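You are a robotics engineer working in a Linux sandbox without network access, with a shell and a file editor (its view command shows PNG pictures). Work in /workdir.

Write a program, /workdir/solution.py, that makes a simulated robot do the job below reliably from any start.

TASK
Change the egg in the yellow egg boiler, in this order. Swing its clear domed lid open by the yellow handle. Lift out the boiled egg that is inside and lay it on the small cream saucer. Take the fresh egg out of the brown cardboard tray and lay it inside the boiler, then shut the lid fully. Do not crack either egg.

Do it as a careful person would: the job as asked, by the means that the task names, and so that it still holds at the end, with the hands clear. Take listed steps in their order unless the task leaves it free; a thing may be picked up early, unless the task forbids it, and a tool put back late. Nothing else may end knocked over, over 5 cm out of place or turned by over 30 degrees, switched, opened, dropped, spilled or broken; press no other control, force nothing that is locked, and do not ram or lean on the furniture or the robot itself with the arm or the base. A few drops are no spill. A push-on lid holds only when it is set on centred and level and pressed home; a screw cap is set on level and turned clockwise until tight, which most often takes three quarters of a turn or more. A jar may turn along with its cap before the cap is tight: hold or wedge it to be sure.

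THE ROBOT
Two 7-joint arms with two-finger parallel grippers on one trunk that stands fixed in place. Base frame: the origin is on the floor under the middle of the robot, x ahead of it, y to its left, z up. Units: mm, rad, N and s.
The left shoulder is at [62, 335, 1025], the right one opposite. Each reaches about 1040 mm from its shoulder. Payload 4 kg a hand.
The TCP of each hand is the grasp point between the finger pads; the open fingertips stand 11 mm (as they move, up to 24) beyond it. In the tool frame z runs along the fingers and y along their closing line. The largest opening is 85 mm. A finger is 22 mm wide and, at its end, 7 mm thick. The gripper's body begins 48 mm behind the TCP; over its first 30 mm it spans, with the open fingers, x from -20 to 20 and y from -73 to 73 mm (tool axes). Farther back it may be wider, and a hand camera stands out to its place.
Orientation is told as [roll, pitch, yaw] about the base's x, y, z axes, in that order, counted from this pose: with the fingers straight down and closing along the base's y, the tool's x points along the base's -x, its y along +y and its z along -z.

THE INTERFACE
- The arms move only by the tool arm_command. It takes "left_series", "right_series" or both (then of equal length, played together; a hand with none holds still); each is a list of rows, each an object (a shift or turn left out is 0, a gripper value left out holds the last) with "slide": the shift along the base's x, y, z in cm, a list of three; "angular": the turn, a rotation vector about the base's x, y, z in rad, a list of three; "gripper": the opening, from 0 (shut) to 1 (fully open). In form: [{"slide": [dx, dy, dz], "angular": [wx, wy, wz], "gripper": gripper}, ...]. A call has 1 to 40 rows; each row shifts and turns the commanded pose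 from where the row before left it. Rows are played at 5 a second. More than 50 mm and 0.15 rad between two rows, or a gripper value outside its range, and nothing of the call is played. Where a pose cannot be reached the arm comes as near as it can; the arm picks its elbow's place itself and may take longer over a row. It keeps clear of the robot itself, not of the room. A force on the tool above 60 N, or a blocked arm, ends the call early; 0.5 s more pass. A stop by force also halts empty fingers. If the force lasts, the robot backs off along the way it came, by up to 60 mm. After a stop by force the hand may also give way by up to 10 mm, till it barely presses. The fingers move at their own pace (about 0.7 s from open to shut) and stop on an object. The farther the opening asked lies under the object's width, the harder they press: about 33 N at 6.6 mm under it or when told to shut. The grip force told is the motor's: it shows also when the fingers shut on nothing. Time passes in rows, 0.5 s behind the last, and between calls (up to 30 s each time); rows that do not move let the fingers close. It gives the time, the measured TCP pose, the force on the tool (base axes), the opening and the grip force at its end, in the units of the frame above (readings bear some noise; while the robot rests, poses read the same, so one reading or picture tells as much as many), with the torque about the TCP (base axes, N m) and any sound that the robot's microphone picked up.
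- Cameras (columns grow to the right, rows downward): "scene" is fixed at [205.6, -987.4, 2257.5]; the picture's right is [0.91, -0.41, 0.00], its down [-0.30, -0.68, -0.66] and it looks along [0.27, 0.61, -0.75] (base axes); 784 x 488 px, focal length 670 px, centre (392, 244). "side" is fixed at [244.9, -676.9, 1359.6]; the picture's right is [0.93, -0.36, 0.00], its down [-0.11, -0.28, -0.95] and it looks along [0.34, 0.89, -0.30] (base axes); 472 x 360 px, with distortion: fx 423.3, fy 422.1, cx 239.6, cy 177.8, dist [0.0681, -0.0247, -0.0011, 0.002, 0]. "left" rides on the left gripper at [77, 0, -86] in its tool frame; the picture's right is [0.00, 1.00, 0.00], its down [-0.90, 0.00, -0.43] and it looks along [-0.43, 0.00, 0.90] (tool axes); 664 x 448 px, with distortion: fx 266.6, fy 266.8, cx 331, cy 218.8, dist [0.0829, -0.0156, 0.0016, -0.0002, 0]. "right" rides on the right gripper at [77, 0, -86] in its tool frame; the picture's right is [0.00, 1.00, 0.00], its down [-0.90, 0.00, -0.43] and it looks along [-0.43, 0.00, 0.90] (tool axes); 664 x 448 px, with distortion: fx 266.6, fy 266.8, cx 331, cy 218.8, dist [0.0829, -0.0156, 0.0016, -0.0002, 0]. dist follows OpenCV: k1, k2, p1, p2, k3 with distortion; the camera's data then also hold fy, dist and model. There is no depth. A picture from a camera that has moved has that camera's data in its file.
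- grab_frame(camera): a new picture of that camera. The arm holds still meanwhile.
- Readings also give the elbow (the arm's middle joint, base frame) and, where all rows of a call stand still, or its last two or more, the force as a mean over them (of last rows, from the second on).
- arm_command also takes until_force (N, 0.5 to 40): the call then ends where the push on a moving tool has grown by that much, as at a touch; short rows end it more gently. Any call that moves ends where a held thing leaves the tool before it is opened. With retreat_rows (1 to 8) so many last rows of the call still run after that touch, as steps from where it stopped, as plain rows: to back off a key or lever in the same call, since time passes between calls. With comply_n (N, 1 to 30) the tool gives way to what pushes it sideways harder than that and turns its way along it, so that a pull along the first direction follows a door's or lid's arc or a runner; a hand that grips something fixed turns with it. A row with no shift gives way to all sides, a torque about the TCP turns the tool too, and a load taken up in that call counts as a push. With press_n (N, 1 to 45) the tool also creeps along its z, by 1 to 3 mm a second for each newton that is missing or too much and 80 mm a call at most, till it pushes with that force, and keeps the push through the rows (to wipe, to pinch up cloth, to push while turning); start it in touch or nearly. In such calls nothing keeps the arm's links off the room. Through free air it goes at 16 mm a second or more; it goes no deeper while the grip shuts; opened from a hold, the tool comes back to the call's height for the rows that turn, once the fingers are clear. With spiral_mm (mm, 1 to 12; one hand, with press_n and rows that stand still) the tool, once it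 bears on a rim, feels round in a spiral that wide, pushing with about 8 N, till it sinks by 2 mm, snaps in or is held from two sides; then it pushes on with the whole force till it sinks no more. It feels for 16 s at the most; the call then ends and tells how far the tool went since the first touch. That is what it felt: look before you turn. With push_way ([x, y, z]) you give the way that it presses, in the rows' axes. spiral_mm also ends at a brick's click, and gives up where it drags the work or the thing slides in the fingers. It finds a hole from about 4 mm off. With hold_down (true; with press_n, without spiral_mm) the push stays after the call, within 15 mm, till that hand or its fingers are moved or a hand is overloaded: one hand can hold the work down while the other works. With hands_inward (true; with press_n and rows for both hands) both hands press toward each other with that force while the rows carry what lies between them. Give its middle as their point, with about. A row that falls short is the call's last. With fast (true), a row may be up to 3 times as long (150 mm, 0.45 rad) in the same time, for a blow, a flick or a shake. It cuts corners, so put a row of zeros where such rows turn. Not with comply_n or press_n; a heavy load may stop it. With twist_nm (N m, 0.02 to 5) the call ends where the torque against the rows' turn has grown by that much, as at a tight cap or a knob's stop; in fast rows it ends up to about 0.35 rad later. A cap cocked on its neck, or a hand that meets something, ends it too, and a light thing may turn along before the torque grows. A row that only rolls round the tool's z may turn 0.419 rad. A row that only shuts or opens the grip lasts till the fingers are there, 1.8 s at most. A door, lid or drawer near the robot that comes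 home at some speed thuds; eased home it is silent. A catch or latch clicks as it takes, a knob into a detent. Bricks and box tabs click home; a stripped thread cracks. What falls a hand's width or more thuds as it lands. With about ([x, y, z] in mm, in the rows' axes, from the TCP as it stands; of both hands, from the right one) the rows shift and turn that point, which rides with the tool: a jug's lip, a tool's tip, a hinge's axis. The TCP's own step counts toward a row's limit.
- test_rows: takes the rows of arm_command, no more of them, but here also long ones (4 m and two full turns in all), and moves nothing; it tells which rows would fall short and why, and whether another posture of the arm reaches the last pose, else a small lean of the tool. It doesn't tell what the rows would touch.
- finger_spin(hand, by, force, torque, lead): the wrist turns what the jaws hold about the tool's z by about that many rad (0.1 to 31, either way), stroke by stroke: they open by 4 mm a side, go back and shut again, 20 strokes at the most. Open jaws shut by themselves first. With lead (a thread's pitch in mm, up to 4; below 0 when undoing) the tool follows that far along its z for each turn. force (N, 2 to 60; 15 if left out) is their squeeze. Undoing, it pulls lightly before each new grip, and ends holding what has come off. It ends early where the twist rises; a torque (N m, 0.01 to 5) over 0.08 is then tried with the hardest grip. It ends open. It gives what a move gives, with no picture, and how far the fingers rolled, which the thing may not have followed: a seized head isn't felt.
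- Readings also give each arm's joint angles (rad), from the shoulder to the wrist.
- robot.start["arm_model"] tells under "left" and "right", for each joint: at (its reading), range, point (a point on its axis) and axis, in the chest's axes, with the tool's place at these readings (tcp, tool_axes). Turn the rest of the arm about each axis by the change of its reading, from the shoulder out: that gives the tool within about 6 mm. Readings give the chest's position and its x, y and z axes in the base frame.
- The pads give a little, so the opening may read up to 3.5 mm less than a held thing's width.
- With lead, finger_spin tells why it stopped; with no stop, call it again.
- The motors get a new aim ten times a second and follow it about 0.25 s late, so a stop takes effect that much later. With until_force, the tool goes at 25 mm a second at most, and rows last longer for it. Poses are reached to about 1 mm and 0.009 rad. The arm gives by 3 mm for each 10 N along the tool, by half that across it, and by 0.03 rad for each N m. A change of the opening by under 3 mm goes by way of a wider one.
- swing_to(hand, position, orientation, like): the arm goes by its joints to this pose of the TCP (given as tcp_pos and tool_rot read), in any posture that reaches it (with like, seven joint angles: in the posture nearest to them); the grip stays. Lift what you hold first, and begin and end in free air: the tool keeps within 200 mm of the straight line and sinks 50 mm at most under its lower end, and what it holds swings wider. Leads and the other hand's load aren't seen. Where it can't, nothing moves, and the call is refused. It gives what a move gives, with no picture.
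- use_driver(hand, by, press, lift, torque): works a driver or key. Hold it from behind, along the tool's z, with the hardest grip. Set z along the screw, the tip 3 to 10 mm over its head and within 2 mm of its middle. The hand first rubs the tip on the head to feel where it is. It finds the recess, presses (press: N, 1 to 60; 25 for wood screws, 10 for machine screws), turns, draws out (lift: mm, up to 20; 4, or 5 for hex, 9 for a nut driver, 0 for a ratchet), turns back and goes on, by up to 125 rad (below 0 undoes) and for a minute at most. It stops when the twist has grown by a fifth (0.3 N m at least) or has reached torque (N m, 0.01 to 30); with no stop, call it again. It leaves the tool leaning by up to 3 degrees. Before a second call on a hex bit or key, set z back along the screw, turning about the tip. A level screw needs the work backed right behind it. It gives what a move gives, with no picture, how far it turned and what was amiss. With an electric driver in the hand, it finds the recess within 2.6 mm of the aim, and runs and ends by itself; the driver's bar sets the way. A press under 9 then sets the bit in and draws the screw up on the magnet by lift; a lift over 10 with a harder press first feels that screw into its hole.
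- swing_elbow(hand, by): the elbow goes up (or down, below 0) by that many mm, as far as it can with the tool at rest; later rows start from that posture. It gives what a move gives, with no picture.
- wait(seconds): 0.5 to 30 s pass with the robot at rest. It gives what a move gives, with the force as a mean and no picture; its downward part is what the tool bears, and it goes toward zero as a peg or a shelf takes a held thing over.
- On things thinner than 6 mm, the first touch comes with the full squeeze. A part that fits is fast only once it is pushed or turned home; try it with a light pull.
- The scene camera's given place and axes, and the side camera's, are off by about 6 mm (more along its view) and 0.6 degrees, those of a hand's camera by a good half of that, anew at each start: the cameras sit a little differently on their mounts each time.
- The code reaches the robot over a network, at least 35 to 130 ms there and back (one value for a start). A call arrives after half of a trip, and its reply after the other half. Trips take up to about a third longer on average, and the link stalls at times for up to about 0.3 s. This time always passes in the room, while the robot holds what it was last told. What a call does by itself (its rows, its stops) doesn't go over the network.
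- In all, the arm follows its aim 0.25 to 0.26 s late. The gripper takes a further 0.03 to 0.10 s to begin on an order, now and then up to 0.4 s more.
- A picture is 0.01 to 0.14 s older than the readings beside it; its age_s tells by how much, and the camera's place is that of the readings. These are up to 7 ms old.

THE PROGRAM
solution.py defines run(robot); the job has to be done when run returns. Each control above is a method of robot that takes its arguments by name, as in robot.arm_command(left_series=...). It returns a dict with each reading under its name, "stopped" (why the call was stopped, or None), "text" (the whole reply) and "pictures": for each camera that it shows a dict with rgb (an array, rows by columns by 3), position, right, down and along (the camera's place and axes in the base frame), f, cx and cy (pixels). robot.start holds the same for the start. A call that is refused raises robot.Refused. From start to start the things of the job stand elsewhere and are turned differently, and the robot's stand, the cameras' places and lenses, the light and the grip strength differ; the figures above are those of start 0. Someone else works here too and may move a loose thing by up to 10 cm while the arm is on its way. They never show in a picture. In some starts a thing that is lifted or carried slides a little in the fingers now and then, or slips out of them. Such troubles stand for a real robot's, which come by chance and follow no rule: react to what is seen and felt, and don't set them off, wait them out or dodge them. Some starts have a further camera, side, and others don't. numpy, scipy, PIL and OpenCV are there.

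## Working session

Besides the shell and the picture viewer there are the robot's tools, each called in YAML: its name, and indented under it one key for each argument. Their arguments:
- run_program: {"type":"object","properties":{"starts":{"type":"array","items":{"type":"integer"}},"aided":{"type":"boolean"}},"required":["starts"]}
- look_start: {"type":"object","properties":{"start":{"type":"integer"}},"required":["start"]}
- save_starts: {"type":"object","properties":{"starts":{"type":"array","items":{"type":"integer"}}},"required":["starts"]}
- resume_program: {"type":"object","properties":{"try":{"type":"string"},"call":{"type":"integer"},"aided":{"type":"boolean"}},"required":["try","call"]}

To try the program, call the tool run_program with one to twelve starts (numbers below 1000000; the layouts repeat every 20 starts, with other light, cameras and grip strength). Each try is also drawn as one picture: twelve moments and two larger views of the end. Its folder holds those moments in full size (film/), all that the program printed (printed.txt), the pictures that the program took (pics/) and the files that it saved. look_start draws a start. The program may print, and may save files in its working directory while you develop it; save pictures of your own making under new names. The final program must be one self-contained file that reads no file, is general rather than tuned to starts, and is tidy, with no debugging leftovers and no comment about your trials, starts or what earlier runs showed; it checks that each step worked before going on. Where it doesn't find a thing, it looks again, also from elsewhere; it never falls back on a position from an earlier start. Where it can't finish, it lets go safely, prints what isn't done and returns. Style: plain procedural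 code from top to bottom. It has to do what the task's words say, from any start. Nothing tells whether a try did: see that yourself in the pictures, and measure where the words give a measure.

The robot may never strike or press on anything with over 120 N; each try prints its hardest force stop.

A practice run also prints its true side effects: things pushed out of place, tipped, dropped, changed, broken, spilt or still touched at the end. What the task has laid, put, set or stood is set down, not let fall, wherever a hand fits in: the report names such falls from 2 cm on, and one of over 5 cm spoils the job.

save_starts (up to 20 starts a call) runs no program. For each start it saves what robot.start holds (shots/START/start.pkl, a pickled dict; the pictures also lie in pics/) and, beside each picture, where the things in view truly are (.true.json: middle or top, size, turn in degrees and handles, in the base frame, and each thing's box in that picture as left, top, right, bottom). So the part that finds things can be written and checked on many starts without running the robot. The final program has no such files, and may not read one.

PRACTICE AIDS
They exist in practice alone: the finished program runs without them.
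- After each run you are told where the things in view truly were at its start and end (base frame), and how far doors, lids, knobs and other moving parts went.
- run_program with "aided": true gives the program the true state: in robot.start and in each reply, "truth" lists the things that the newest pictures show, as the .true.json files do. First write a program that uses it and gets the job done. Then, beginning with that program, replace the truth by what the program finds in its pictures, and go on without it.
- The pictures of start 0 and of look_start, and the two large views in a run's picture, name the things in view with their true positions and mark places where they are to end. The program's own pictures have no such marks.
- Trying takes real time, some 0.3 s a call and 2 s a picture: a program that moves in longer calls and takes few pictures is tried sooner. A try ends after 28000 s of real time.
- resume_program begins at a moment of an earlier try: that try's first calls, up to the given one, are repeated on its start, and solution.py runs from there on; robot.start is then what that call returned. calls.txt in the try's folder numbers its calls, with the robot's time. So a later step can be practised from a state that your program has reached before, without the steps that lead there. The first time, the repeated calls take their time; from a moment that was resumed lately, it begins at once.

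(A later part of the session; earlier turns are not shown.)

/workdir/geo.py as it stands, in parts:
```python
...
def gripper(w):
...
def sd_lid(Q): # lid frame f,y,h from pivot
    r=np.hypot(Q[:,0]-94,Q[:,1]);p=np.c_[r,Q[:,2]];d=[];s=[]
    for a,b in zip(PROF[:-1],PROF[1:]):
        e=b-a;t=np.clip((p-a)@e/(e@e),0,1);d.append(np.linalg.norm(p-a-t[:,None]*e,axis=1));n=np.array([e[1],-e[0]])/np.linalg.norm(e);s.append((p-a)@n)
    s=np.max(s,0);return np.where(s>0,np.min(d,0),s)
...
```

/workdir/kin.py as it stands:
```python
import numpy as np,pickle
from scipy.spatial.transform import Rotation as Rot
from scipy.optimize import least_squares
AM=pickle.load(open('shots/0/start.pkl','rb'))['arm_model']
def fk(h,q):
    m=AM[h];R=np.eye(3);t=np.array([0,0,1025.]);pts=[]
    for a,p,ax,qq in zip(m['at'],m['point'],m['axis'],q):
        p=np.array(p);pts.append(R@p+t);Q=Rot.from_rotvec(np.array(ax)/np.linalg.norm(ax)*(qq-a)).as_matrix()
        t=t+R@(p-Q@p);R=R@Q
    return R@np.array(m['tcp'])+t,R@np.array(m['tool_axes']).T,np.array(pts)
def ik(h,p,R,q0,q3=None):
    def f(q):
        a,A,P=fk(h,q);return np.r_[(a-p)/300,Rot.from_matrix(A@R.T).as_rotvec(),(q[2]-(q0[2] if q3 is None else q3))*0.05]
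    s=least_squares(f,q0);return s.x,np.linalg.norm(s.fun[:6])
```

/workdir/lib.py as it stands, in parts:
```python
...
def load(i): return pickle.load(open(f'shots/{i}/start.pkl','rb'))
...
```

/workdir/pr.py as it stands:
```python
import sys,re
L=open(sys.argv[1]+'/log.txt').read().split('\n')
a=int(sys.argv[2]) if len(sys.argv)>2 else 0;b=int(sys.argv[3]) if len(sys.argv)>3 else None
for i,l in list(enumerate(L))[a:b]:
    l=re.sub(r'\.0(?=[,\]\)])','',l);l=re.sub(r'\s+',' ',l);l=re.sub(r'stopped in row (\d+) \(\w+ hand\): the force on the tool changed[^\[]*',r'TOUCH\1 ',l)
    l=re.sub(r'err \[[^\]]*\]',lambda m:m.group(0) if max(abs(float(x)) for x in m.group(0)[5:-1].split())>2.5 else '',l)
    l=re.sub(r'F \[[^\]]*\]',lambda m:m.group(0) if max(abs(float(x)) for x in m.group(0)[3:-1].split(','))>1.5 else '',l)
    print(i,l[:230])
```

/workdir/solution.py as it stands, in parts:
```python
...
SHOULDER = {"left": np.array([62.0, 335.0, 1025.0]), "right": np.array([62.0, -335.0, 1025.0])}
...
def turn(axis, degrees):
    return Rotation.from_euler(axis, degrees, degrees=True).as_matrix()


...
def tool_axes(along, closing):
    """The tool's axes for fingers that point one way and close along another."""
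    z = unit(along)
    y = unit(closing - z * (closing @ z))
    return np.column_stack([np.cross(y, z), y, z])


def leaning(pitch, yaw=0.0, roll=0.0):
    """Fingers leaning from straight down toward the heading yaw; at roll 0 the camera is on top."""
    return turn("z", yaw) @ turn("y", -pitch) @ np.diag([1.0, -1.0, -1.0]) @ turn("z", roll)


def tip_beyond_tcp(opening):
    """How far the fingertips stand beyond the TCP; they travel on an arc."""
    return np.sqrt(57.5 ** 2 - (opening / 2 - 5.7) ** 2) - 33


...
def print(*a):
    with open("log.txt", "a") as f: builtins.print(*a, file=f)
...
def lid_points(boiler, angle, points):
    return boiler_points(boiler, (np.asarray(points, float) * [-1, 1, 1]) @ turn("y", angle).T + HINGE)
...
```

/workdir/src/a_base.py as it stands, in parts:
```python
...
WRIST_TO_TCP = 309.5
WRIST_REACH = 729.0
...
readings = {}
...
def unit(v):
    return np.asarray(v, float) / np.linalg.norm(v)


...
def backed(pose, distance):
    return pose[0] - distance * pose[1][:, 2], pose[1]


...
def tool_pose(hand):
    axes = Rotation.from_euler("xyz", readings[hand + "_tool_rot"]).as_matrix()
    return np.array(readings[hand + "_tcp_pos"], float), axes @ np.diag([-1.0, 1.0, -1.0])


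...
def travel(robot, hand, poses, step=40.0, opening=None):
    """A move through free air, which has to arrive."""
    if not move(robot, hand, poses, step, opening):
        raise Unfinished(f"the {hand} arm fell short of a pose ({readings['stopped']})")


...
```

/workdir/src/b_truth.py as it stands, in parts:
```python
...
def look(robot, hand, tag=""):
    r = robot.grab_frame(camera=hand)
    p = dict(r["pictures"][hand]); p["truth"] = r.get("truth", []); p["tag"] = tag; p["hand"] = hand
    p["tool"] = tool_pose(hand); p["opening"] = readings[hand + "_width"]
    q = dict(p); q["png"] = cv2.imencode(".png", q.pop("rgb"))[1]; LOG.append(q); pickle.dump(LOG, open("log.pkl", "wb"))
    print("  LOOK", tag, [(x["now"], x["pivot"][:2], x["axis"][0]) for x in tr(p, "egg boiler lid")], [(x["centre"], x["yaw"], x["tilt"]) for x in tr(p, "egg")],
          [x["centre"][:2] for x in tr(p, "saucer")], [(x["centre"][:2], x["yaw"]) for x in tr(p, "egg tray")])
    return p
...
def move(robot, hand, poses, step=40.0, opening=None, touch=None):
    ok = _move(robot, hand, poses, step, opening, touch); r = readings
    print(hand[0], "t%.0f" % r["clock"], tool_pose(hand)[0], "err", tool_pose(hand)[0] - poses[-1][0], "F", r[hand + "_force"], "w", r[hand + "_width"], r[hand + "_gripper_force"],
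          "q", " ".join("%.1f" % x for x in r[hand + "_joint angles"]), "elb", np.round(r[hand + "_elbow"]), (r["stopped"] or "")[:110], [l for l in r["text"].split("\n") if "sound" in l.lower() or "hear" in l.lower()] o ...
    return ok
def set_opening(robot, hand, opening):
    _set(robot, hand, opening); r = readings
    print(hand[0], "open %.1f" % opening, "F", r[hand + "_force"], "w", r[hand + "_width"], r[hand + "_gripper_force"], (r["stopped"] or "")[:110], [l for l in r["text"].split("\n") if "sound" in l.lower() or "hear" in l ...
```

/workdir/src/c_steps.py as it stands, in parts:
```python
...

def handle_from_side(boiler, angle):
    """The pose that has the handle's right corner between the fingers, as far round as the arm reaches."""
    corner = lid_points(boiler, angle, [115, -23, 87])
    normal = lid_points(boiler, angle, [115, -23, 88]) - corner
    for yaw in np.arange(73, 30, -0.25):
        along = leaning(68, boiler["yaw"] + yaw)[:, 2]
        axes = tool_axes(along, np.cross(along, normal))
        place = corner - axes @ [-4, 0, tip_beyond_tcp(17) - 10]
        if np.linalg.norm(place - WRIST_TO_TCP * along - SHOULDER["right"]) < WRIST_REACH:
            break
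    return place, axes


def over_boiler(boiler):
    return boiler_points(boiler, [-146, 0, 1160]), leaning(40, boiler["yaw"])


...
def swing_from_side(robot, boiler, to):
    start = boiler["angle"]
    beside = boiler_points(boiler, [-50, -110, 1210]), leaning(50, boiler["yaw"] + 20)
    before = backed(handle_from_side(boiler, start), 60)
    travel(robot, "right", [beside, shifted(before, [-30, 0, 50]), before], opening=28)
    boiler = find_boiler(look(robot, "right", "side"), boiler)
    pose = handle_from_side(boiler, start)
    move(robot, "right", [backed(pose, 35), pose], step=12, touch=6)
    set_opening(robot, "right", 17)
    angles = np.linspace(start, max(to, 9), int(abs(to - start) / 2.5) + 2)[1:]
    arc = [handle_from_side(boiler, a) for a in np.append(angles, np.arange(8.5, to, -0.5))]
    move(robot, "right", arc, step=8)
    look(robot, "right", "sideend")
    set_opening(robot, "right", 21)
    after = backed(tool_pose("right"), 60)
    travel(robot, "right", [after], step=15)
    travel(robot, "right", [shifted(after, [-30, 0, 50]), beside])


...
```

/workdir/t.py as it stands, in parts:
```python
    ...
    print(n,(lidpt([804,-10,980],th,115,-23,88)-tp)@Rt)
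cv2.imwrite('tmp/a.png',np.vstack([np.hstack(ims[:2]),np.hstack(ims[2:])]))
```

```bash
cd /workdir; python3 pr.py runs/013_start16 | grep -nE "LOOK (boiler|side|front)|F \[|heard|err |stopped" | sed -e 's/\[(\[.*//' -e 's/^[0-9]*://' | cut -c1-200; echo; python3 pr.py runs/013_start8 | grep -E "LOOK (boiler|side|front)|F \[|heard|stopped" | sed -e 's/\[(\[.*//' | cut -c1-200; grep -h -o "heard[^']*" runs/013*/log.txt | sort | uniq -c;  grep -h "stopped" runs/013*/log.txt | grep -v "force on the tool changed" | cut -c1-300
```

```text
6  LOOK boiler [(22.7, [804, -10], 0)] 
7 r t16 [ 663.2 -12.7 1135.4] err [ 0.1 -2.7 1.1]  w 85.1 0.1 q 1.2 0.5 0.7 1.6 0.9 0.5 -1.4 elb [ 135. -155. 1398.] 
8  LOOK front [(22.7, [804, -10], 0)] 
10 r open 52.0 F [-0.9, -3.8, 0.4] w 59.2 19.4 
11 r t23 [ 781.4 -8.6 1123.8]  F [-2.2, 0.5, 0.4] w 59.2 19.4 q 0.5 0.8 0.0 0.5 0.3 1.2 -0.6 elb [ 331. -173. 1305.] 
15  LOOK boiler [(47.4, [805, -8], -0.02)] 
17  LOOK side [(47.4, [805, -8], -0.02)] 
20 r t41 [ 890.5 -46.5 1104.1] err [ 0.3 -3.8 3. ] F [2.6, -1.3, 4.4] w 16.8 0.1 q -0.0 1.3 -0.7 0.2 -0.3 1.1 -0.2 elb [ 458. -346. 1161.] 
21  LOOK sideend [(88.5, [805, -8], -0.01)] 
23 r t45 [ 864.8 -93.1 1123.6] err [-1.3 3.6 -2.9]  w 20.8 0.0 q -0.2 1.1 -0.8 0.5 -0.4 1.0 -0.1 elb [ 428. -404. 1211.] 
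26  LOOK boiler [(87.7, [805, -8], -0.01)] 
28 l t54 [ 398.2 193.8 1130.4] err [-1.8 3.8 0.4]  w 85.4 0.0 q 0.5 -0.1 -0.1 1.8 0.2 1.1 -0.6 elb [ 6. 364. 1440.] 
30 l t57 [ 603.1 -9.9 1107.2] err [ 2.1 0.1 -2.8]  w 85.4 0.0 q 0.7 0.4 -0.1 1.4 0.8 0.9 -1.2 elb [ 189. 221. 1410.] 
32 l t58 [ 704.3 -10.4 1025.7]  F [-0.3, -0.8, 1.9] w 62.3 0.0 q 0.8 0.6 0.1 1.5 1.3 0.5 -1.7 elb [ 234. 151. 1362.] 
45 l t78 [452.5 259.8 938.8] err [ 0.2 -1.1 7.8]  w 42.5 7.3 q -0.1 0.3 -0.7 2.3 1.2 0.7 1.2 elb [ 161. 346. 1432.] TOUCH9 
53 r t92 [ 402. -130.7 1132.6] err [ 2. -0.7 2.6]  w 85.1 0.1 q 0.6 -0.0 -0.2 1.7 0.3 1.2 -0.8 elb [ 44. -347. 1445.] 
77 r t125 [ 706.6 -8.6 1007.4]  F [-0.4, 0, -1.7] w 42.7 6.2 q 0.5 0.9 -0.1 0.6 0.3 1.4 1.0 elb [ 353. -183. 1283.] 
78 r t128 [707.9 -8.5 994. ] err [0.2 0.5 9.2]  w 42.7 6.4 q 0.5 0.9 -0.1 0.7 0.3 1.3 1.0 elb [ 353. -183. 1286.] TOUCH9 
84  LOOK boiler [(87.8, [805, -8], -0.01)] 
86  LOOK side [(87.8, [805, -8], -0.01)] 
87 r t144 [ 886.6 -45.4 1105.1]  F [1.9, -3, 3.1] w 28.9 0.1 q -0.0 1.2 -0.5 0.2 -0.6 1.1 -0.1 elb [ 453. -338. 1174.] 
88 r open 17.0 F [1.8, -0.6, -0.1] w 16.9 0.4 
89 r t158 [ 683.7 -44.3 1072.4]  F [-0.1, -2.8, 1.3] w 16.9 0.0 q -0.5 0.9 -1.0 1.4 -0.6 0.7 1.7 elb [ 356. -483. 1287.] 
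90  LOOK sideend [(5.4, [801, 53], -0.27)] 
95  LOOK boiler [(5.3, [801, 54], -0.28)] 
97  LOOK side [(5.3, [801, 54], -0.28)] 
100 r t181 [ 694.3 -13.3 1072.4]   w 16.9 0.0 q -0.3 1.1 -1.0 0.9 -0.4 1.1 1.6 elb [ 412. -440. 1226.] ['heard: thud']
101  LOOK sideend [(0.2, [801, 53], -0.27)] 
106  LOOK boiler [(0.2, [801, 53], -0.27)] 
108 r t194 [ 679.8 21.7 1098. ] err [-2.6 2. 8.1]  w 0.0 19.6 q 0.8 0.6 0.4 1.1 -0.1 0.9 -0.2 elb [ 228. -167. 1376.] TOUCH12 
111 r t196 [ 567.4 -9.9 1162.1] err [-2.6 2.1 2.1]  w 85.2 0.2 q 1.1 0.2 0.5 1.5 0.1 0.8 -0.4 elb [ 115. -236. 1431.] 
112  LOOK boiler [(-0, [801, 53], -0.27)] 

6  LOOK boiler [(22.7, [804, -10], 0)] 
8  LOOK front [(22.7, [804, -10], 0)] 
11 r t24 [ 780.7 -9.7 1124.1]  F [-2.1, 0.2, 2.1] w 59.1 32.0 q 0.5 0.8 0.0 0.5 0.3 1.2 -0.6 elb [ 332. -173. 1303.] 
15  LOOK boiler [(46.5, [804, -9], -0.01)] 
17  LOOK side [(46.5, [804, -9], -0.01)] 
19 r open 17.0 F [-0.8, 0.8, 2] w 17.2 0.7 
20 r t40 [ 890.6 -46.3 1103.4]  F [4.9, -0.4, 4.1] w 17.2 0.0 q -0.0 1.3 -0.7 0.2 -0.4 1.1 -0.2 elb [ 460. -340. 1161.] 
21  LOOK sideend [(88.7, [805, -9], -0.01)] 
26  LOOK boiler [(88.3, [805, -9], 0)] 
36 l open 43.5 F [-0.5, -2.1, 0.8] w 43.7 0.3 
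63 r t105 [ 476.6 -130.2 944.7]  F [0.2, -0.1, 1.6] w 41.4 4.5 q 0.2 0.7 -0.1 1.3 -0.2 1.5 0.9 elb [ 314. -274. 1354.] 
83  LOOK boiler [(88.4, [805, -9], -0.01)] 
85  LOOK side [(88.4, [805, -9], -0.01)] 
89  LOOK sideend [(-0, [803, 10], -0.11)] 
92 r t162 [ 661.7 -121.3 1209. ]  F [0.6, -0.5, 1.6] w 21.1 0.0 q 0.4 0.2 0.0 1.5 -0.1 0.6 0.1 elb [ 144. -299. 1436.] 
94  LOOK boiler [(-0, [803, 10], -0.11)] 
100  LOOK boiler [(-0, [803, 10], -0.11)] 
      3 heard: thud
```

```bash
cd /workdir; cat > lg.py <<'EOF'
import pickle,cv2,glob,numpy as np
def logs(pat='runs/01[2-9]*',tags=None):
    out=[]
    for d in sorted(glob.glob(pat)):
        try:L=pickle.load(open(d+'/log.pkl','rb'))
        except: continue
        for i,p in enumerate(L):
            p['run']=d.split('/')[-1];p['i']=i
            if tags is None or p['tag'] in tags: out.append(p)
    return out
def img(p):
    if 'rgb' not in p:p['rgb']=cv2.imdecode(p['png'],1)
    return p['rgb']
def sheet(ims,cols,sc=1,names=None,fn='tmp/a.png'):
    ims=[cv2.resize(np.ascontiguousarray(i[:,:,::-1]) if i.ndim==3 else cv2.cvtColor(i,8),None,fx=sc,fy=sc,interpolation=cv2.INTER_AREA if sc<1 else cv2.INTER_CUBIC) for i in ims]
    for k,i in enumerate(ims):
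        if names:cv2.putText(i,names[k],(3,13),0,0.45,(0,0,255),1)
    H=max(i.shape[0] for i in ims);W=max(i.shape[1] for i in ims)
    ims=[cv2.copyMakeBorder(i,0,H-i.shape[0],0,W-i.shape[1],0) for i in ims]
    while len(ims)%cols: ims.append(ims[0]*0)
    cv2.imwrite(fn,np.vstack([np.hstack(ims[i:i+cols]) for i in range(0,len(ims),cols)]))
def show(P,cols,sc=1): sheet([img(p) for p in P],cols,sc,[p['run'][4:]+' '+str(p['i'])+p['tag'] for p in P])
EOF
python3 -c "
from lg import *
P=logs('runs/013_start16',('side','sideend'))+logs('runs/013_start8',('side','sideend'))[1:]
show(P,3,0.75)"
```

```text
(no output)
```

View /workdir/tmp/a.png

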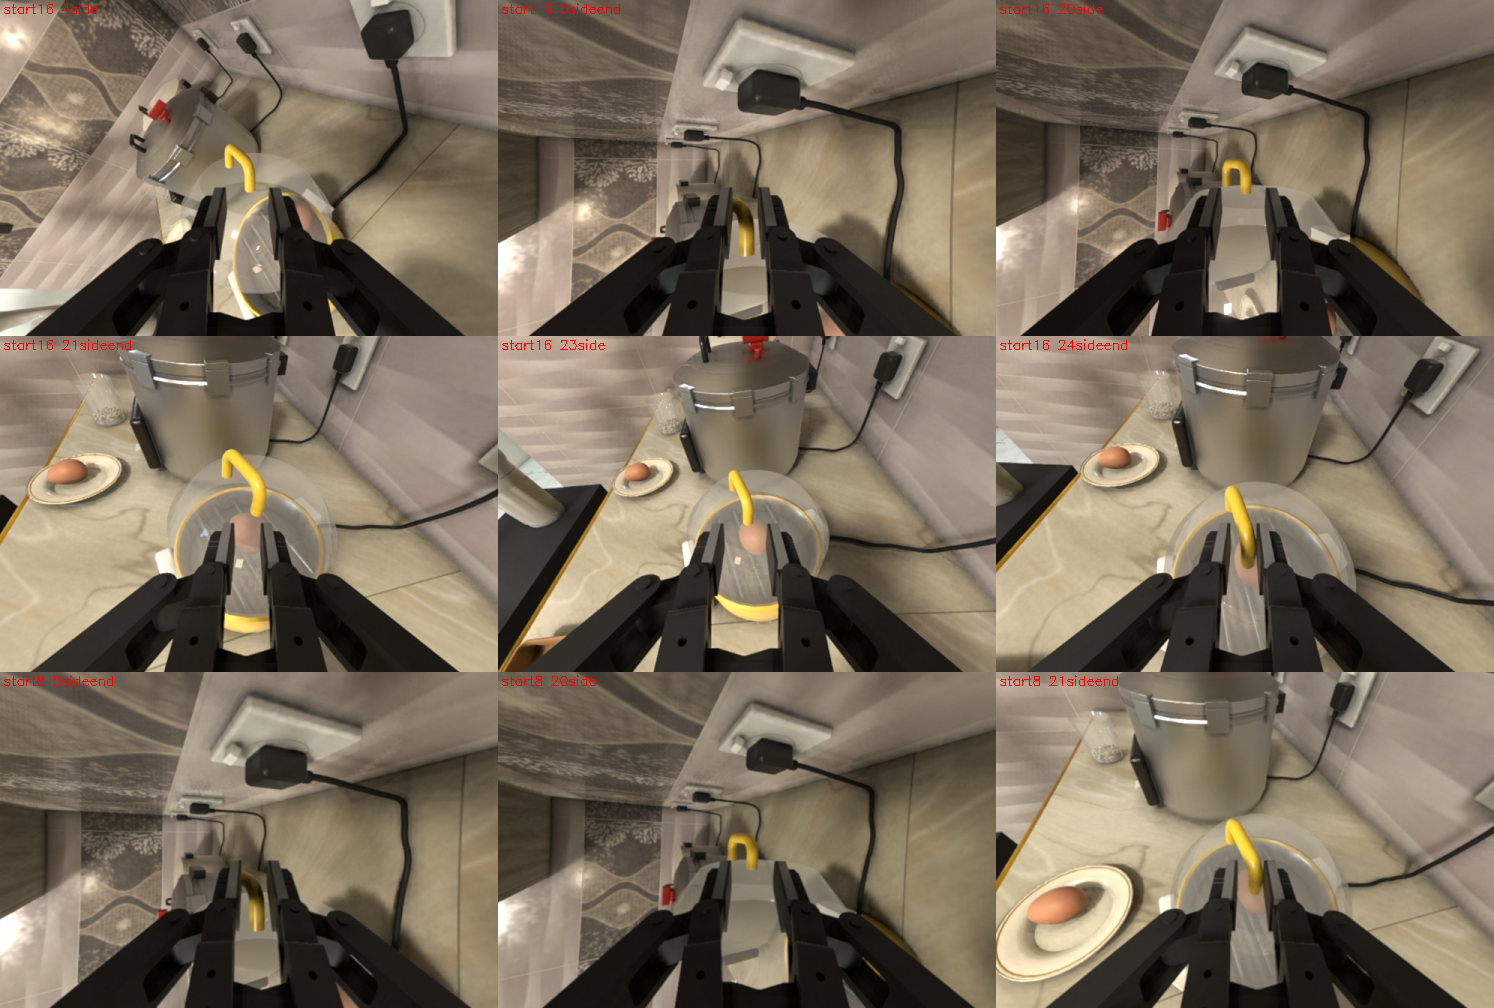

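```bash
cd /workdir; cat > opt5.py <<'EOF'
import numpy as np,geo,sys
sys.path.insert(0,'src')
import solution as s
def fork(b,th,el=22,dep=10,cx=4,w=17,reach=729,roll=0,hh=87,azmax=73):
    c=s.lid_points(b,th,[115,-23,hh]);n=s.lid_points(b,th,[115,-23,hh+1])-c
    for az in np.arange(azmax,30,-0.25):
        u=s.leaning(90-el,az)[:,2];R=s.tool_axes(u,np.cross(u,n))@s.turn('z',roll)
        p=c-R@[-cx,0,s.tip_beyond_tcp(w)-dep]
        if np.linalg.norm(p-309.5*u-s.SHOULDER['right'])<reach:break
    return p,R,az
G={w:geo.gripper(w) for w in(17,21,24,28)}
def clear(b,th,p,R,w):
    piv=s.lid_points(b,th,[0,0,0]);L=(s.lid_points(b,th,np.eye(3))-piv)
    return [geo.sd_lid(((P@R.T+p)-piv)@L.T).min() for P in G[w]]
if __name__=='__main__':
  for B in([710,-10],[660,40],[660,-10]):
    b={'centre':np.array(B,float),'yaw':0}
    for th in(76,80,84,88,92):
        out=[]
        for kw in({},dict(el=14),dict(el=14,cx=7),dict(el=14,cx=7,dep=15),dict(el=14,cx=7,roll=-15),dict(el=14,cx=7,roll=15),dict(el=8,cx=7)):
            p,R,az=fork(b,th,**kw);out.append('%2.0f:%5.1f/%5.1f'%(az,min(clear(b,th,p,R,17)),min(clear(b,th,p,R,28))))
        print(B,th,' | '.join(out))
EOF
python3 opt5.py; python3 - <<'EOF'
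import sys;sys.path.insert(0,'/workdir')
import kin,numpy as np
for q4 in(0.035,0.1,0.2,0.3):
    p,R,P=kin.fk('right',[0,1.3,0,q4,0,1,0]);print(q4,np.linalg.norm(p-309.5*R[:,2]-[62,-335,1025]))
EOF
```

```text
[710, -10] 76 70:  5.0/  4.9 | 73:  4.4/  4.4 | 72:  7.1/  7.1 | 72:  6.9/  6.9 | 72:  4.6/  4.6 | 72:  2.3/  1.0 | 73:  6.1/  6.1
[710, -10] 80 68:  2.9/  3.1 | 71:  2.7/  2.7 | 70:  5.3/  5.3 | 70:  5.1/  5.1 | 70:  3.1/  3.0 | 71:  0.3/ -0.2 | 72:  5.2/  5.1
[710, -10] 84 66:  0.6/  0.8 | 70:  1.2/  1.1 | 69:  3.7/  3.7 | 69:  3.6/  3.5 | 69:  1.8/  1.7 | 69: -1.1/ -1.8 | 71:  4.0/  3.7
[710, -10] 88 65: -0.8/ -0.7 | 68: -0.1/ -0.2 | 68:  2.4/  2.4 | 68:  2.3/  2.2 | 68:  0.8/  0.8 | 68: -2.3/ -3.9 | 70:  2.4/  2.3
[710, -10] 92 64: -2.3/ -2.5 | 67: -1.2/ -1.6 | 66:  1.1/  0.9 | 66:  0.8/  0.6 | 66: -0.6/ -0.4 | 66: -3.4/ -5.1 | 68:  0.6/  0.5
[660, 40] 76 73:  6.4/  6.5 | 73:  4.5/  4.5 | 73:  7.5/  7.5 | 73:  7.5/  7.5 | 73:  5.0/  5.0 | 73:  2.7/  1.3 | 73:  6.1/  6.1
[660, 40] 80 73:  5.6/  5.5 | 73:  3.7/  3.7 | 73:  6.7/  6.7 | 73:  6.7/  6.7 | 73:  4.4/  4.3 | 73:  1.7/  0.8 | 73:  5.6/  5.5
[660, 40] 84 73:  4.5/  4.7 | 73:  2.9/  2.9 | 73:  5.9/  5.9 | 73:  5.9/  5.9 | 73:  3.7/  3.6 | 73:  0.8/  0.2 | 73:  5.2/  5.1
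[660, 40] 88 73:  3.3/  3.5 | 73:  2.3/  2.2 | 73:  5.2/  5.2 | 73:  5.2/  5.2 | 73:  3.1/  3.1 | 73:  0.2/ -0.4 | 73:  4.8/  4.5
[660, 40] 92 73:  2.2/  2.3 | 73:  1.7/  1.6 | 73:  4.6/  4.5 | 73:  4.6/  4.5 | 73:  2.6/  2.5 | 73: -0.3/ -1.4 | 73:  4.2/  4.1
[660, -10] 76 73:  6.4/  6.5 | 73:  4.5/  4.5 | 73:  7.5/  7.5 | 73:  7.5/  7.5 | 73:  5.0/  5.0 | 73:  2.7/  1.3 | 73:  6.1/  6.1
[660, -10] 80 73:  5.6/  5.5 | 73:  3.7/  3.7 | 73:  6.7/  6.7 | 73:  6.7/  6.7 | 73:  4.4/  4.3 | 73:  1.7/  0.8 | 73:  5.6/  5.5
[660, -10] 84 73:  4.5/  4.7 | 73:  2.9/  2.9 | 73:  5.9/  5.9 | 73:  5.9/  5.9 | 73:  3.7/  3.6 | 73:  0.8/  0.2 | 73:  5.2/  5.1
[660, -10] 88 73:  3.3/  3.5 | 73:  2.3/  2.2 | 73:  5.2/  5.2 | 73:  5.2/  5.2 | 73:  3.1/  3.1 | 73:  0.2/ -0.4 | 73:  4.8/  4.5
[660, -10] 92 73:  2.2/  2.3 | 73:  1.7/  1.6 | 73:  4.6/  4.5 | 73:  4.6/  4.5 | 73:  2.6/  2.5 | 73: -0.3/ -1.4 | 73:  4.2/  4.1
0.035 733.024306661903
0.1 732.2179430167648
0.2 729.498884690289
0.3 724.9944507916481
```

```bash
cd /workdir; grep -n -E "^(8[0-9]|9[0-2]) " runs/013_start16/calls.txt; cat src/a_base.py src/b_truth.py src/c_steps.py > solution.py; cat >> solution.py <<'EOF'
def run(robot):
    readings.update(robot.start)
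    boiler={'centre':np.array([711.,-7]),'yaw':0.6,'angle':87.8}
    start=87.8
    pose = handle_from_side(boiler, start)
    move(robot, "right", [backed(pose, 35), pose], step=12, touch=6);look(robot,'right','x')
    set_opening(robot, "right", 17);look(robot,'right','x')
    for to in (80,72,64,54,44,34,24,14):
        move(robot,'right',[handle_from_side(boiler,a) for a in np.linspace(start,to,5)[1:]],step=8);start=to;look(robot,'right','x')
EOF
```

```text
80:80 129.3 s arm_command
81:81 130.7 s arm_command
82:82 132.1 s arm_command
83:83 133.5 s arm_command
84:84 136.6 s arm_command
85:85 136.7 s grab_frame
86:86 140.7 s arm_command
87:87 140.8 s grab_frame
88:88 144.0 s arm_command
89:89 145.4 s arm_command
90:90 154.1 s arm_command
91:91 158.5 s arm_command
92:92 158.6 s grab_frame
```

resume_program:
  try: "013_start16"
  call: 86
  aided: true

```text
start 16: the program ran to its end; ended at 158 s after 20 calls; force stops 0; side effects: egg boiler lid is still touched; picture: runs/014_start16/film.png
truly, at the start (base frame, mm): egg boiler lid middle [733.0, -10.0, 1058.0], turned to 22.7 degrees (shut 0.0, open 100.0); egg middle [765.0, -9.0, 984.0], turned 85.0 degrees; saucer top [459.0, 264.0, 905.0], turned 95.0 degrees; egg middle [439.0, -93.0, 924.0], turned -20.0 degrees; egg boiler top [710.0, -10.0, 945.0], turned -90.0 degrees; saucer middle [459.0, 264.0, 911.0], turned 95.0 degrees; egg tray middle [470.0, -130.0, 915.0], turned 90.0 degrees; pressure cooker switch middle [563.0, 310.0, 935.0], turned to -0.0 degrees (shut 0.0, open 40.0); milk jug middle [479.0, -380.0, 968.0], turned -180.0 degrees; pressure cooker lid middle [709.0, 310.0, 1105.0], turned to -0.0 degrees (shut 0.0, open 98.0); egg boiler switch middle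 [599.0, -10.0, 915.0], turned to -0.0 degrees (shut 0.0, open 40.0); pressure cooker lock middle [740.0, 310.0, 1136.0], turned to 0.0 degrees (shut 0.0, open 90.0)
truly, at the end (base frame, mm): egg boiler lid middle [728.0, 29.0, 1057.0], turned to 21.4 degrees (shut 0.0, open 100.0); egg middle [446.0, 268.0, 924.0], turned -76.0 degrees; saucer top [459.0, 264.0, 905.0], turned 95.0 degrees; egg middle [706.0, 25.0, 981.0], turned 9.0 degrees; egg boiler top [708.0, 22.0, 945.0], turned -70.0 degrees; egg boiler middle [707.0, 21.0, 938.0], turned -70.0 degrees; egg boiler switch middle [603.0, -16.0, 915.0], turned to -0.0 degrees (shut 0.0, open 40.0); frother jug middle [700.0, -268.0, 1000.0], turned -120.0 degrees; egg boiler cord middle [910.0, 28.0, 942.0]; egg boiler plug middle [986.0, -10.0, 1070.0], turned -90.0 degrees; egg boiler socket switch middle [981.0, -10.0, 1106.0], turned to 40.0 degrees (shut 0.0, open 40.0); milk frother middle [701.0, -250.0, 924.0], turned -90.0 degrees; milk frother switch middle [619.0, -272.0, 915.0], turned to -0.0 degrees (shut 0.0, open 40.0); egg tray middle [470.0, -130.0, 915.0], turned 90.0 degrees; milk frother cord middle [909.0, -250.0, 936.0]; milk frother plug middle [986.0, -250.0, 1070.0], turned -90.0 degrees
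truly, parts that move: egg boiler lid turns from 0 (shut) to 100 (open) degrees: 22.7 at the start, 21.4 to 91 on the way, 21.4 at the end; pressure cooker switch turns from 0 (shut) to 40 (open) degrees: -0 at the start, -0 to -0 on the way, -0 at the end; pressure cooker lid turns from 0 (shut) to 98 (open) degrees: -0 at the start, -0 to -0 on the way, -0 at the end; egg boiler switch turns from 0 (shut) to 40 (open) degrees: -0 at the start, -0 to -0 on the way, -0 at the end; pressure cooker lock turns from 0 (shut) to 90 (open) degrees: 0 at the start, 0 to 0 on the way, 0 at the end; milk frother switch turns from 0 (shut) to 40 (open) degrees: -0 at the start, -0 to -0 on the way, -0 at the end; egg boiler socket switch turns from 0 (shut) to 40 (open) degrees: 40 at the start, 40 to 40 on the way, 40 at the end; rice drawer slides from 0 (shut) to 380 (open) mm: 0 at the start, 0 to 0 on the way, 0 at the end
```

```bash
cd /workdir; python3 pr.py runs/014_start16 | sed -e 's/\[(\[.*//' -e 's/ q .*//' | paste - - | cut -c1-200; python3 -c "
from lg import *
P=logs('runs/014_start16')
sheet([img(p)[150:420,220:440] for p in P],5,1.4)"
```

```text
0 r t143 [ 876.9 -66.2 1117.1] err [ -8.8 -24.6 12.6]  w 28.4 0.1	1  LOOK x [(91, [807, 5], -0.12)] 
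2 r open 17.0  w 17.6 0.2 	3  LOOK x [(91, [807, 5], -0.12)] 
4 r t147 [ 869.6 -42.9 1115.3]  F [1.7, -2.1, 0.6] w 17.0 0.0	5  LOOK x [(90.4, [797, 18], -0.21)] 
6 r t149 [ 852. -40.8 1123.6]  F [1.6, -1.4, 0.9] w 17.6 0.1	7  LOOK x [(83.4, [796, 21], -0.23)] 
8 r t150 [ 831.9 -42. 1129.3]  F [0.7, -2.2, 1.6] w 17.6 0.0	9  LOOK x [(74.6, [796, 23], -0.24)] 
10 r t152 [ 806.5 -41.9 1131.9]  F [1.7, -1.6, 2] w 17.6 0.4	11  LOOK x [(63.2, [796, 29], -0.28)] 
12 r t153 [ 782.4 -41.5 1129.2]  F [0.6, -3.5, 2.1] w 17.6 0.2	13  LOOK x [(51.6, [797, 38], -0.34)] 
14 r t155 [ 758.6 -43. 1124.8]  F [1.2, -3.1, -1] w 17.6 0.2	15  LOOK x [(41.4, [796, 43], -0.36)] 
16 r t157 [ 732.9 -40. 1115.5]  F [-0.3, -2.3, 1.6] w 17.6 0.1	17  LOOK x [(31, [796, 52], -0.36)] 
18 r t158 [ 713. -43. 1101.3]  F [-0.3, -2.2, 1.2] w 17.6 0.1	19  LOOK x [(21.4, [796, 54], -0.34)] 
20 	
```

View /workdir/tmp/a.png

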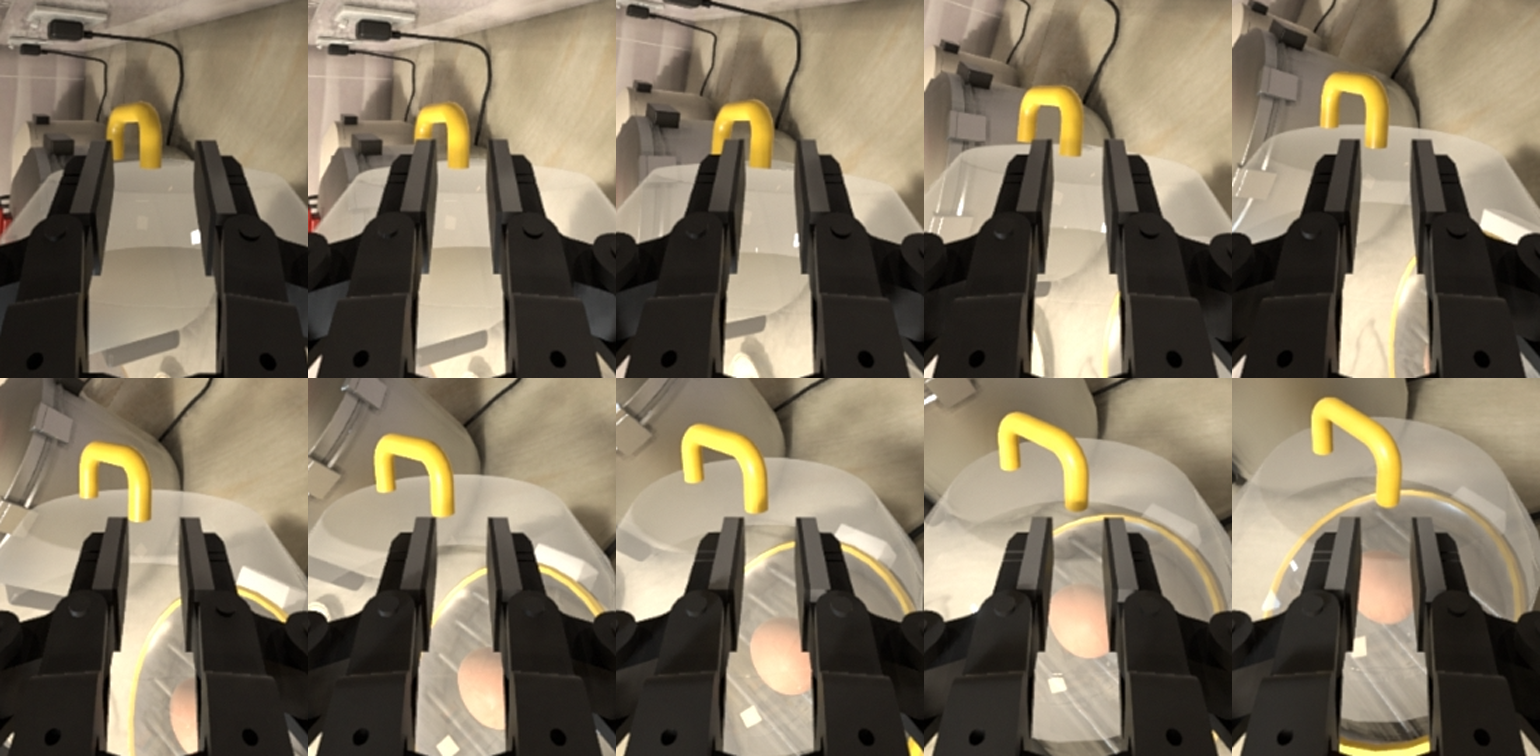

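```bash
cd /workdir; cat > t.py <<'EOF'
from opt5 import *
b={'centre':np.array([711.,-7]),'yaw':0}
for kw in({},dict(el=14,cx=7,dep=14)):
  for th in(88,):
    p,R,az=fork(b,th,**kw);n=s.lid_points(b,th,[0,0,1])-s.lid_points(b,th,[0,0,0])
    for name,d in(('axis',-R[:,2]),('flat',s.unit(-R[:,2]+n*(R[:,2]@n)))):
        print(kw,name,[' '.join('%.0f'%c for c in clear(b,th,p+d*k,R,28)) for k in range(0,70,10)])
    P=G[28][2]@R.T+p;i=P[:,0].argmax();print('cam max',P[i]-[711,-7,0])
    for k in (0,30,60):
        Q=P+d*k-[711,-7,0];print('  near plug',[np.round(np.linalg.norm(np.maximum(np.abs(Q-c)-h,0),axis=1).min()) for c,h in(([272,-240,1070],[18,16,16]),([272,0,1070],[18,16,16]),([280,-240,1106],[10,10,10]))])
EOF
python3 t.py
```

```text
{} axis ['10 -1 16', '7 1 24', '7 6 31', '7 10 40', '7 12 49', '8 16 58', '13 21 67']
{} flat ['10 -1 16', '11 4 26', '15 12 35', '19 19 44', '22 26 54', '26 32 64', '32 39 73']
cam max [ 228.4 -166.6 1149.7]
  near plug [np.float64(75.0), np.float64(126.0), np.float64(75.0)]
  near plug [np.float64(83.0), np.float64(150.0), np.float64(72.0)]
  near plug [np.float64(87.0), np.float64(176.0), np.float64(72.0)]
{'el': 14, 'cx': 7, 'dep': 14} axis ['14 2 13', '11 2 22', '10 6 30', '10 10 37', '10 14 46', '10 16 55', '13 21 64']
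{'el': 14, 'cx': 7, 'dep': 14} flat ['14 2 13', '14 6 23', '17 11 33', '21 19 43', '25 27 52', '28 32 62', '32 38 71']
cam max [ 236.  -169.2 1126.1]
  near plug [np.float64(51.0), np.float64(120.0), np.float64(64.0)]
  near plug [np.float64(53.0), np.float64(143.0), np.float64(50.0)]
  near plug [np.float64(57.0), np.float64(169.0), np.float64(44.0)]
```

```bash
cd /workdir; python3 - <<'EOF'
s=open('src/c_steps.py').read()
a=s.index('def handle_from_side');b=s.index('def over_boiler')
s=s[:a]+'''def handle_from_side(boiler, angle, back=0.0):
    """The pose that has the handle's right corner between the fingers, as far round as the arm reaches.

    With back, the hand stands off by so much, on a line that stays clear of the dome.
    """
    corner = lid_points(boiler, angle, [115, -23, 87])
    normal = lid_points(boiler, angle, [115, -23, 88]) - corner
    for yaw in np.arange(74, 30, -0.25):
        along = leaning(68 + angle / 11, boiler["yaw"] + yaw)[:, 2]
        axes = tool_axes(along, np.cross(along, normal))
        place = corner - axes @ [-4 - angle / 30, 0, tip_beyond_tcp(18) - 15]
        if np.linalg.norm(place - WRIST_TO_TCP * along - SHOULDER["right"]) < WRIST_REACH:
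            break
    return place - back * unit(along - normal * max(along @ normal, 0)), axes


'''+s[b:]
s=s.replace('backed(handle_from_side(boiler, start), 60)','handle_from_side(boiler, start, 60)')
s=s.replace('''    pose = handle_from_side(boiler, start)
    move(robot, "right", [backed(pose, 35), pose], step=12, touch=6)
    set_opening(robot, "right", 17)''','''    move(robot, "right", [handle_from_side(boiler, start, 35), handle_from_side(boiler, start)], step=12, touch=4)
    set_opening(robot, "right", 18)''')
s=s.replace('''    set_opening(robot, "right", 21)
    after = backed(tool_pose("right"), 60)''','''    set_opening(robot, "right", 22)
    after = handle_from_side(boiler, to, 60)''')
open('src/c_steps.py','w').write(s)
EOF
cat src/a_base.py src/b_truth.py src/c_steps.py > solution.py; cat >> solution.py <<'EOF'
def run(robot):
    readings.update(robot.start)
    boiler={'centre':np.array([711.,-7]),'yaw':0.6,'angle':87.8}
    start=87.8
    travel(robot,'right',[handle_from_side(boiler, start,60)])
    move(robot, "right", [handle_from_side(boiler, start,35), handle_from_side(boiler, start)], step=12, touch=4);look(robot,'right','x')
    set_opening(robot, "right", 18);look(robot,'right','x')
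    for to in (80,70,58,46,34,22,10,-2.5):
        move(robot,'right',[handle_from_side(boiler,a) for a in np.linspace(start,to,6 if to>0 else 25)[1:]],step=8);start=to;look(robot,'right','x')
EOF
```

```text
(no output)
```

resume_program:
  try: "013_start16"
  call: 86
  aided: true

```text
start 16: the program ran to its end; ended at 165 s after 21 calls; force stops 0; side effects: egg boiler lid is still touched; picture: runs/015_start16/film.png
truly, at the start (base frame, mm): egg boiler lid middle [733.0, -10.0, 1058.0], turned to 22.7 degrees (shut 0.0, open 100.0); egg middle [765.0, -9.0, 984.0], turned 85.0 degrees; saucer top [459.0, 264.0, 905.0], turned 95.0 degrees; egg middle [439.0, -93.0, 924.0], turned -20.0 degrees; egg boiler top [710.0, -10.0, 945.0], turned -90.0 degrees; saucer middle [459.0, 264.0, 911.0], turned 95.0 degrees; egg tray middle [470.0, -130.0, 915.0], turned 90.0 degrees; pressure cooker switch middle [563.0, 310.0, 935.0], turned to -0.0 degrees (shut 0.0, open 40.0); milk jug middle [479.0, -380.0, 968.0], turned -180.0 degrees; pressure cooker lid middle [709.0, 310.0, 1105.0], turned to -0.0 degrees (shut 0.0, open 98.0); egg boiler switch middle [599.0, -10.0, 915.0], turned to -0.0 degrees (shut 0.0, open 40.0); pressure cooker lock middle [740.0, 310.0, 1136.0], turned to 0.0 degrees (shut 0.0, open 90.0)
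truly, at the end (base frame, mm): egg boiler lid middle [710.0, -9.0, 1025.0], turned to -0.0 degrees (shut 0.0, open 100.0); egg middle [446.0, 268.0, 924.0], turned -76.0 degrees; saucer top [459.0, 264.0, 905.0], turned 95.0 degrees; egg middle [710.0, -5.0, 981.0], turned -9.0 degrees; egg boiler top [711.0, -9.0, 945.0], turned -89.0 degrees; egg boiler middle [710.0, -9.0, 938.0], turned -89.0 degrees; egg boiler switch middle [600.0, -11.0, 915.0], turned to -0.0 degrees (shut 0.0, open 40.0); frother jug middle [700.0, -268.0, 1000.0], turned -120.0 degrees; milk frother middle [701.0, -250.0, 924.0], turned -90.0 degrees; egg boiler cord middle [918.0, -7.0, 938.0]; egg tray middle [470.0, -130.0, 915.0], turned 90.0 degrees; milk frother switch middle [619.0, -272.0, 915.0], turned to -0.0 degrees (shut 0.0, open 40.0); egg boiler plug middle [986.0, -10.0, 1070.0], turned -90.0 degrees; egg boiler socket switch middle [981.0, -10.0, 1106.0], turned to 40.0 degrees (shut 0.0, open 40.0); milk frother cord middle [909.0, -250.0, 936.0]; pressure cooker lid middle [709.0, 310.0, 1105.0], turned to -0.0 degrees (shut 0.0, open 98.0)
truly, parts that move: egg boiler lid turns from 0 (shut) to 100 (open) degrees: 22.7 at the start, -0 to 87.8 on the way, -0 at the end; pressure cooker switch turns from 0 (shut) to 40 (open) degrees: -0 at the start, -0 to -0 on the way, -0 at the end; pressure cooker lid turns from 0 (shut) to 98 (open) degrees: -0 at the start, -0 to -0 on the way, -0 at the end; egg boiler switch turns from 0 (shut) to 40 (open) degrees: -0 at the start, -0 to -0 on the way, -0 at the end; pressure cooker lock turns from 0 (shut) to 90 (open) degrees: 0 at the start, 0 to 0 on the way, 0 at the end; egg boiler socket switch turns from 0 (shut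) to 40 (open) degrees: 40 at the start, 40 to 40 on the way, 40 at the end; pressure cooker socket switch turns from 0 (shut) to 40 (open) degrees: 40 at the start, 40 to 40 on the way, 40 at the end; milk frother switch turns from 0 (shut) to 40 (open) degrees: -0 at the start, -0 to -0 on the way, -0 at the end
```

```bash
cd /workdir; python3 pr.py runs/015_start16 1 | sed -e 's/\[(\[.*//' -e 's/ q .* elb//' | paste - - | cut -c1-200; python3 -c "
from lg import *
P=logs('runs/015_start16')
sheet([img(p)[190:380,240:420] for p in P],5,1.6)"
```

```text
1 r t145 [ 891.4 -41.3 1102.1]  F [1.6, -1.5, 2] w 28.4 0.1 [ 460. -351. 1147.] 	2  LOOK x [(87.4, [805, -8], -0.02)] 
3 r open 18.0 F [3.5, -0.6, 1.1] w 18.8 1.3 	4  LOOK x [(87, [805, -7], -0.02)] 
5 r t149 [ 874. -37.4 1112.1]   w 18.5 0.2 [ 458. -349. 1152.] 	6  LOOK x [(80.1, [805, -7], -0.02)] 
7 r t151 [ 850.9 -37.3 1122.3]  F [-0.4, -0.6, -2] w 18.9 0.7 [ 461. -351. 1153.] 	8  LOOK x [(72.4, [805, -7], -0.03)] 
9 r t152 [ 820.4 -39.3 1129.8]  F [-0.1, -0.6, -2.7] w 18.9 0.4 [ 432. -386. 1215.] 	10  LOOK x [(60.2, [805, -7], -0.02)] 
11 r t154 [ 789.3 -36.7 1130.2]  F [0.2, -0.5, -1.7] w 18.9 0.7 [ 408. -404. 1247.] 	12  LOOK x [(47.6, [806, -4], -0.04)] 
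13 r t156 [ 760.1 -38.5 1122.5]   w 18.9 0.2 [ 388. -429. 1270.] 	14  LOOK x [(36.8, [806, -4], -0.04)] 
15 r t158 [ 731.7 -37.3 1111.5]  F [2, -0.9, -2.4] w 18.9 1.0 [ 375. -444. 1281.] 	16  LOOK x [(24.5, [806, -3], -0.05)] 
17 r t160 [ 704.6 -37.4 1093.9]   w 18.4 0.2 [ 360. -460. 1290.] 	18  LOOK x [(10.7, [805, -6], -0.03)] 
19 r t165 [ 685.8 -36.7 1068.8]   w 18.4 0.6 [ 357. -478. 1282.] ['heard: thud']	20  LOOK x [(-0, [805, -6], -0.02)] 
21 	
```

View /workdir/tmp/a.png

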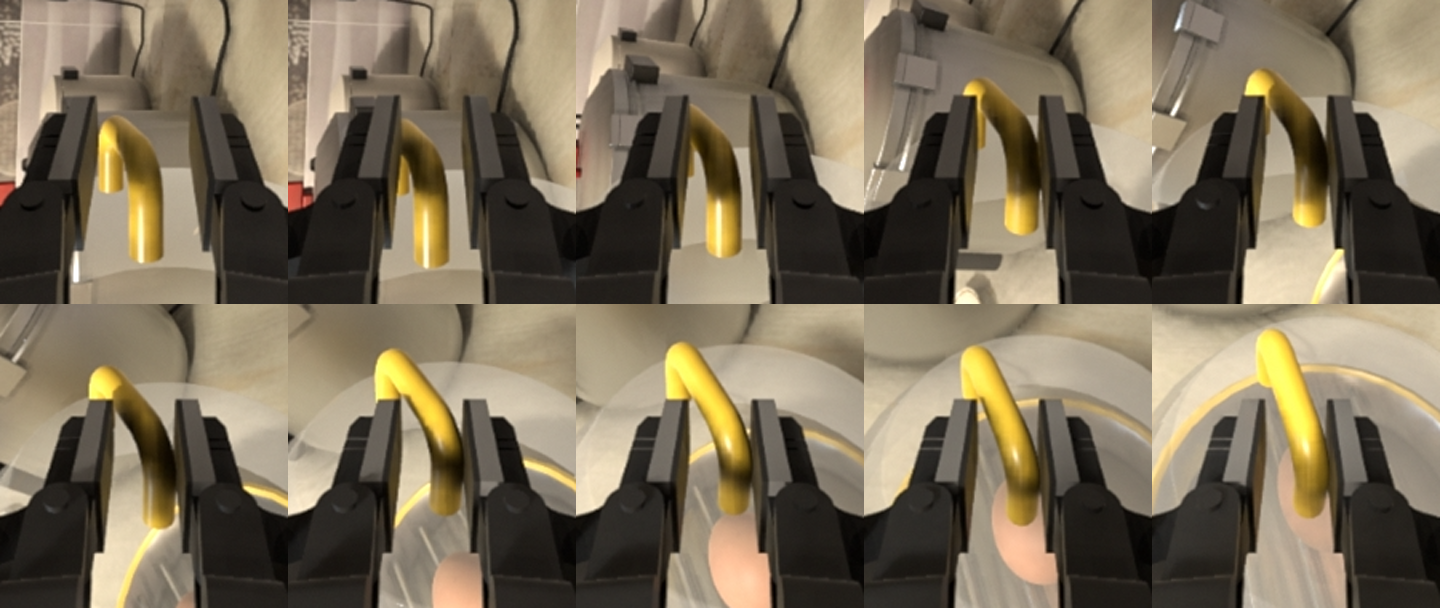

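```bash
cd /workdir; python3 -c "
from lg import *
P=[]
for t in('survey','saucer_survey','tray_survey','tray_near'):
    seen=set();Q=[]
    for p in logs('runs/013*',(t,)):
        if p['run'] not in seen: seen.add(p['run']);Q.append(p)
    P+=Q[:4] if t in('survey','tray_survey') else Q[4:]
show(P,4,0.58)"
```

```text
(no output)
```

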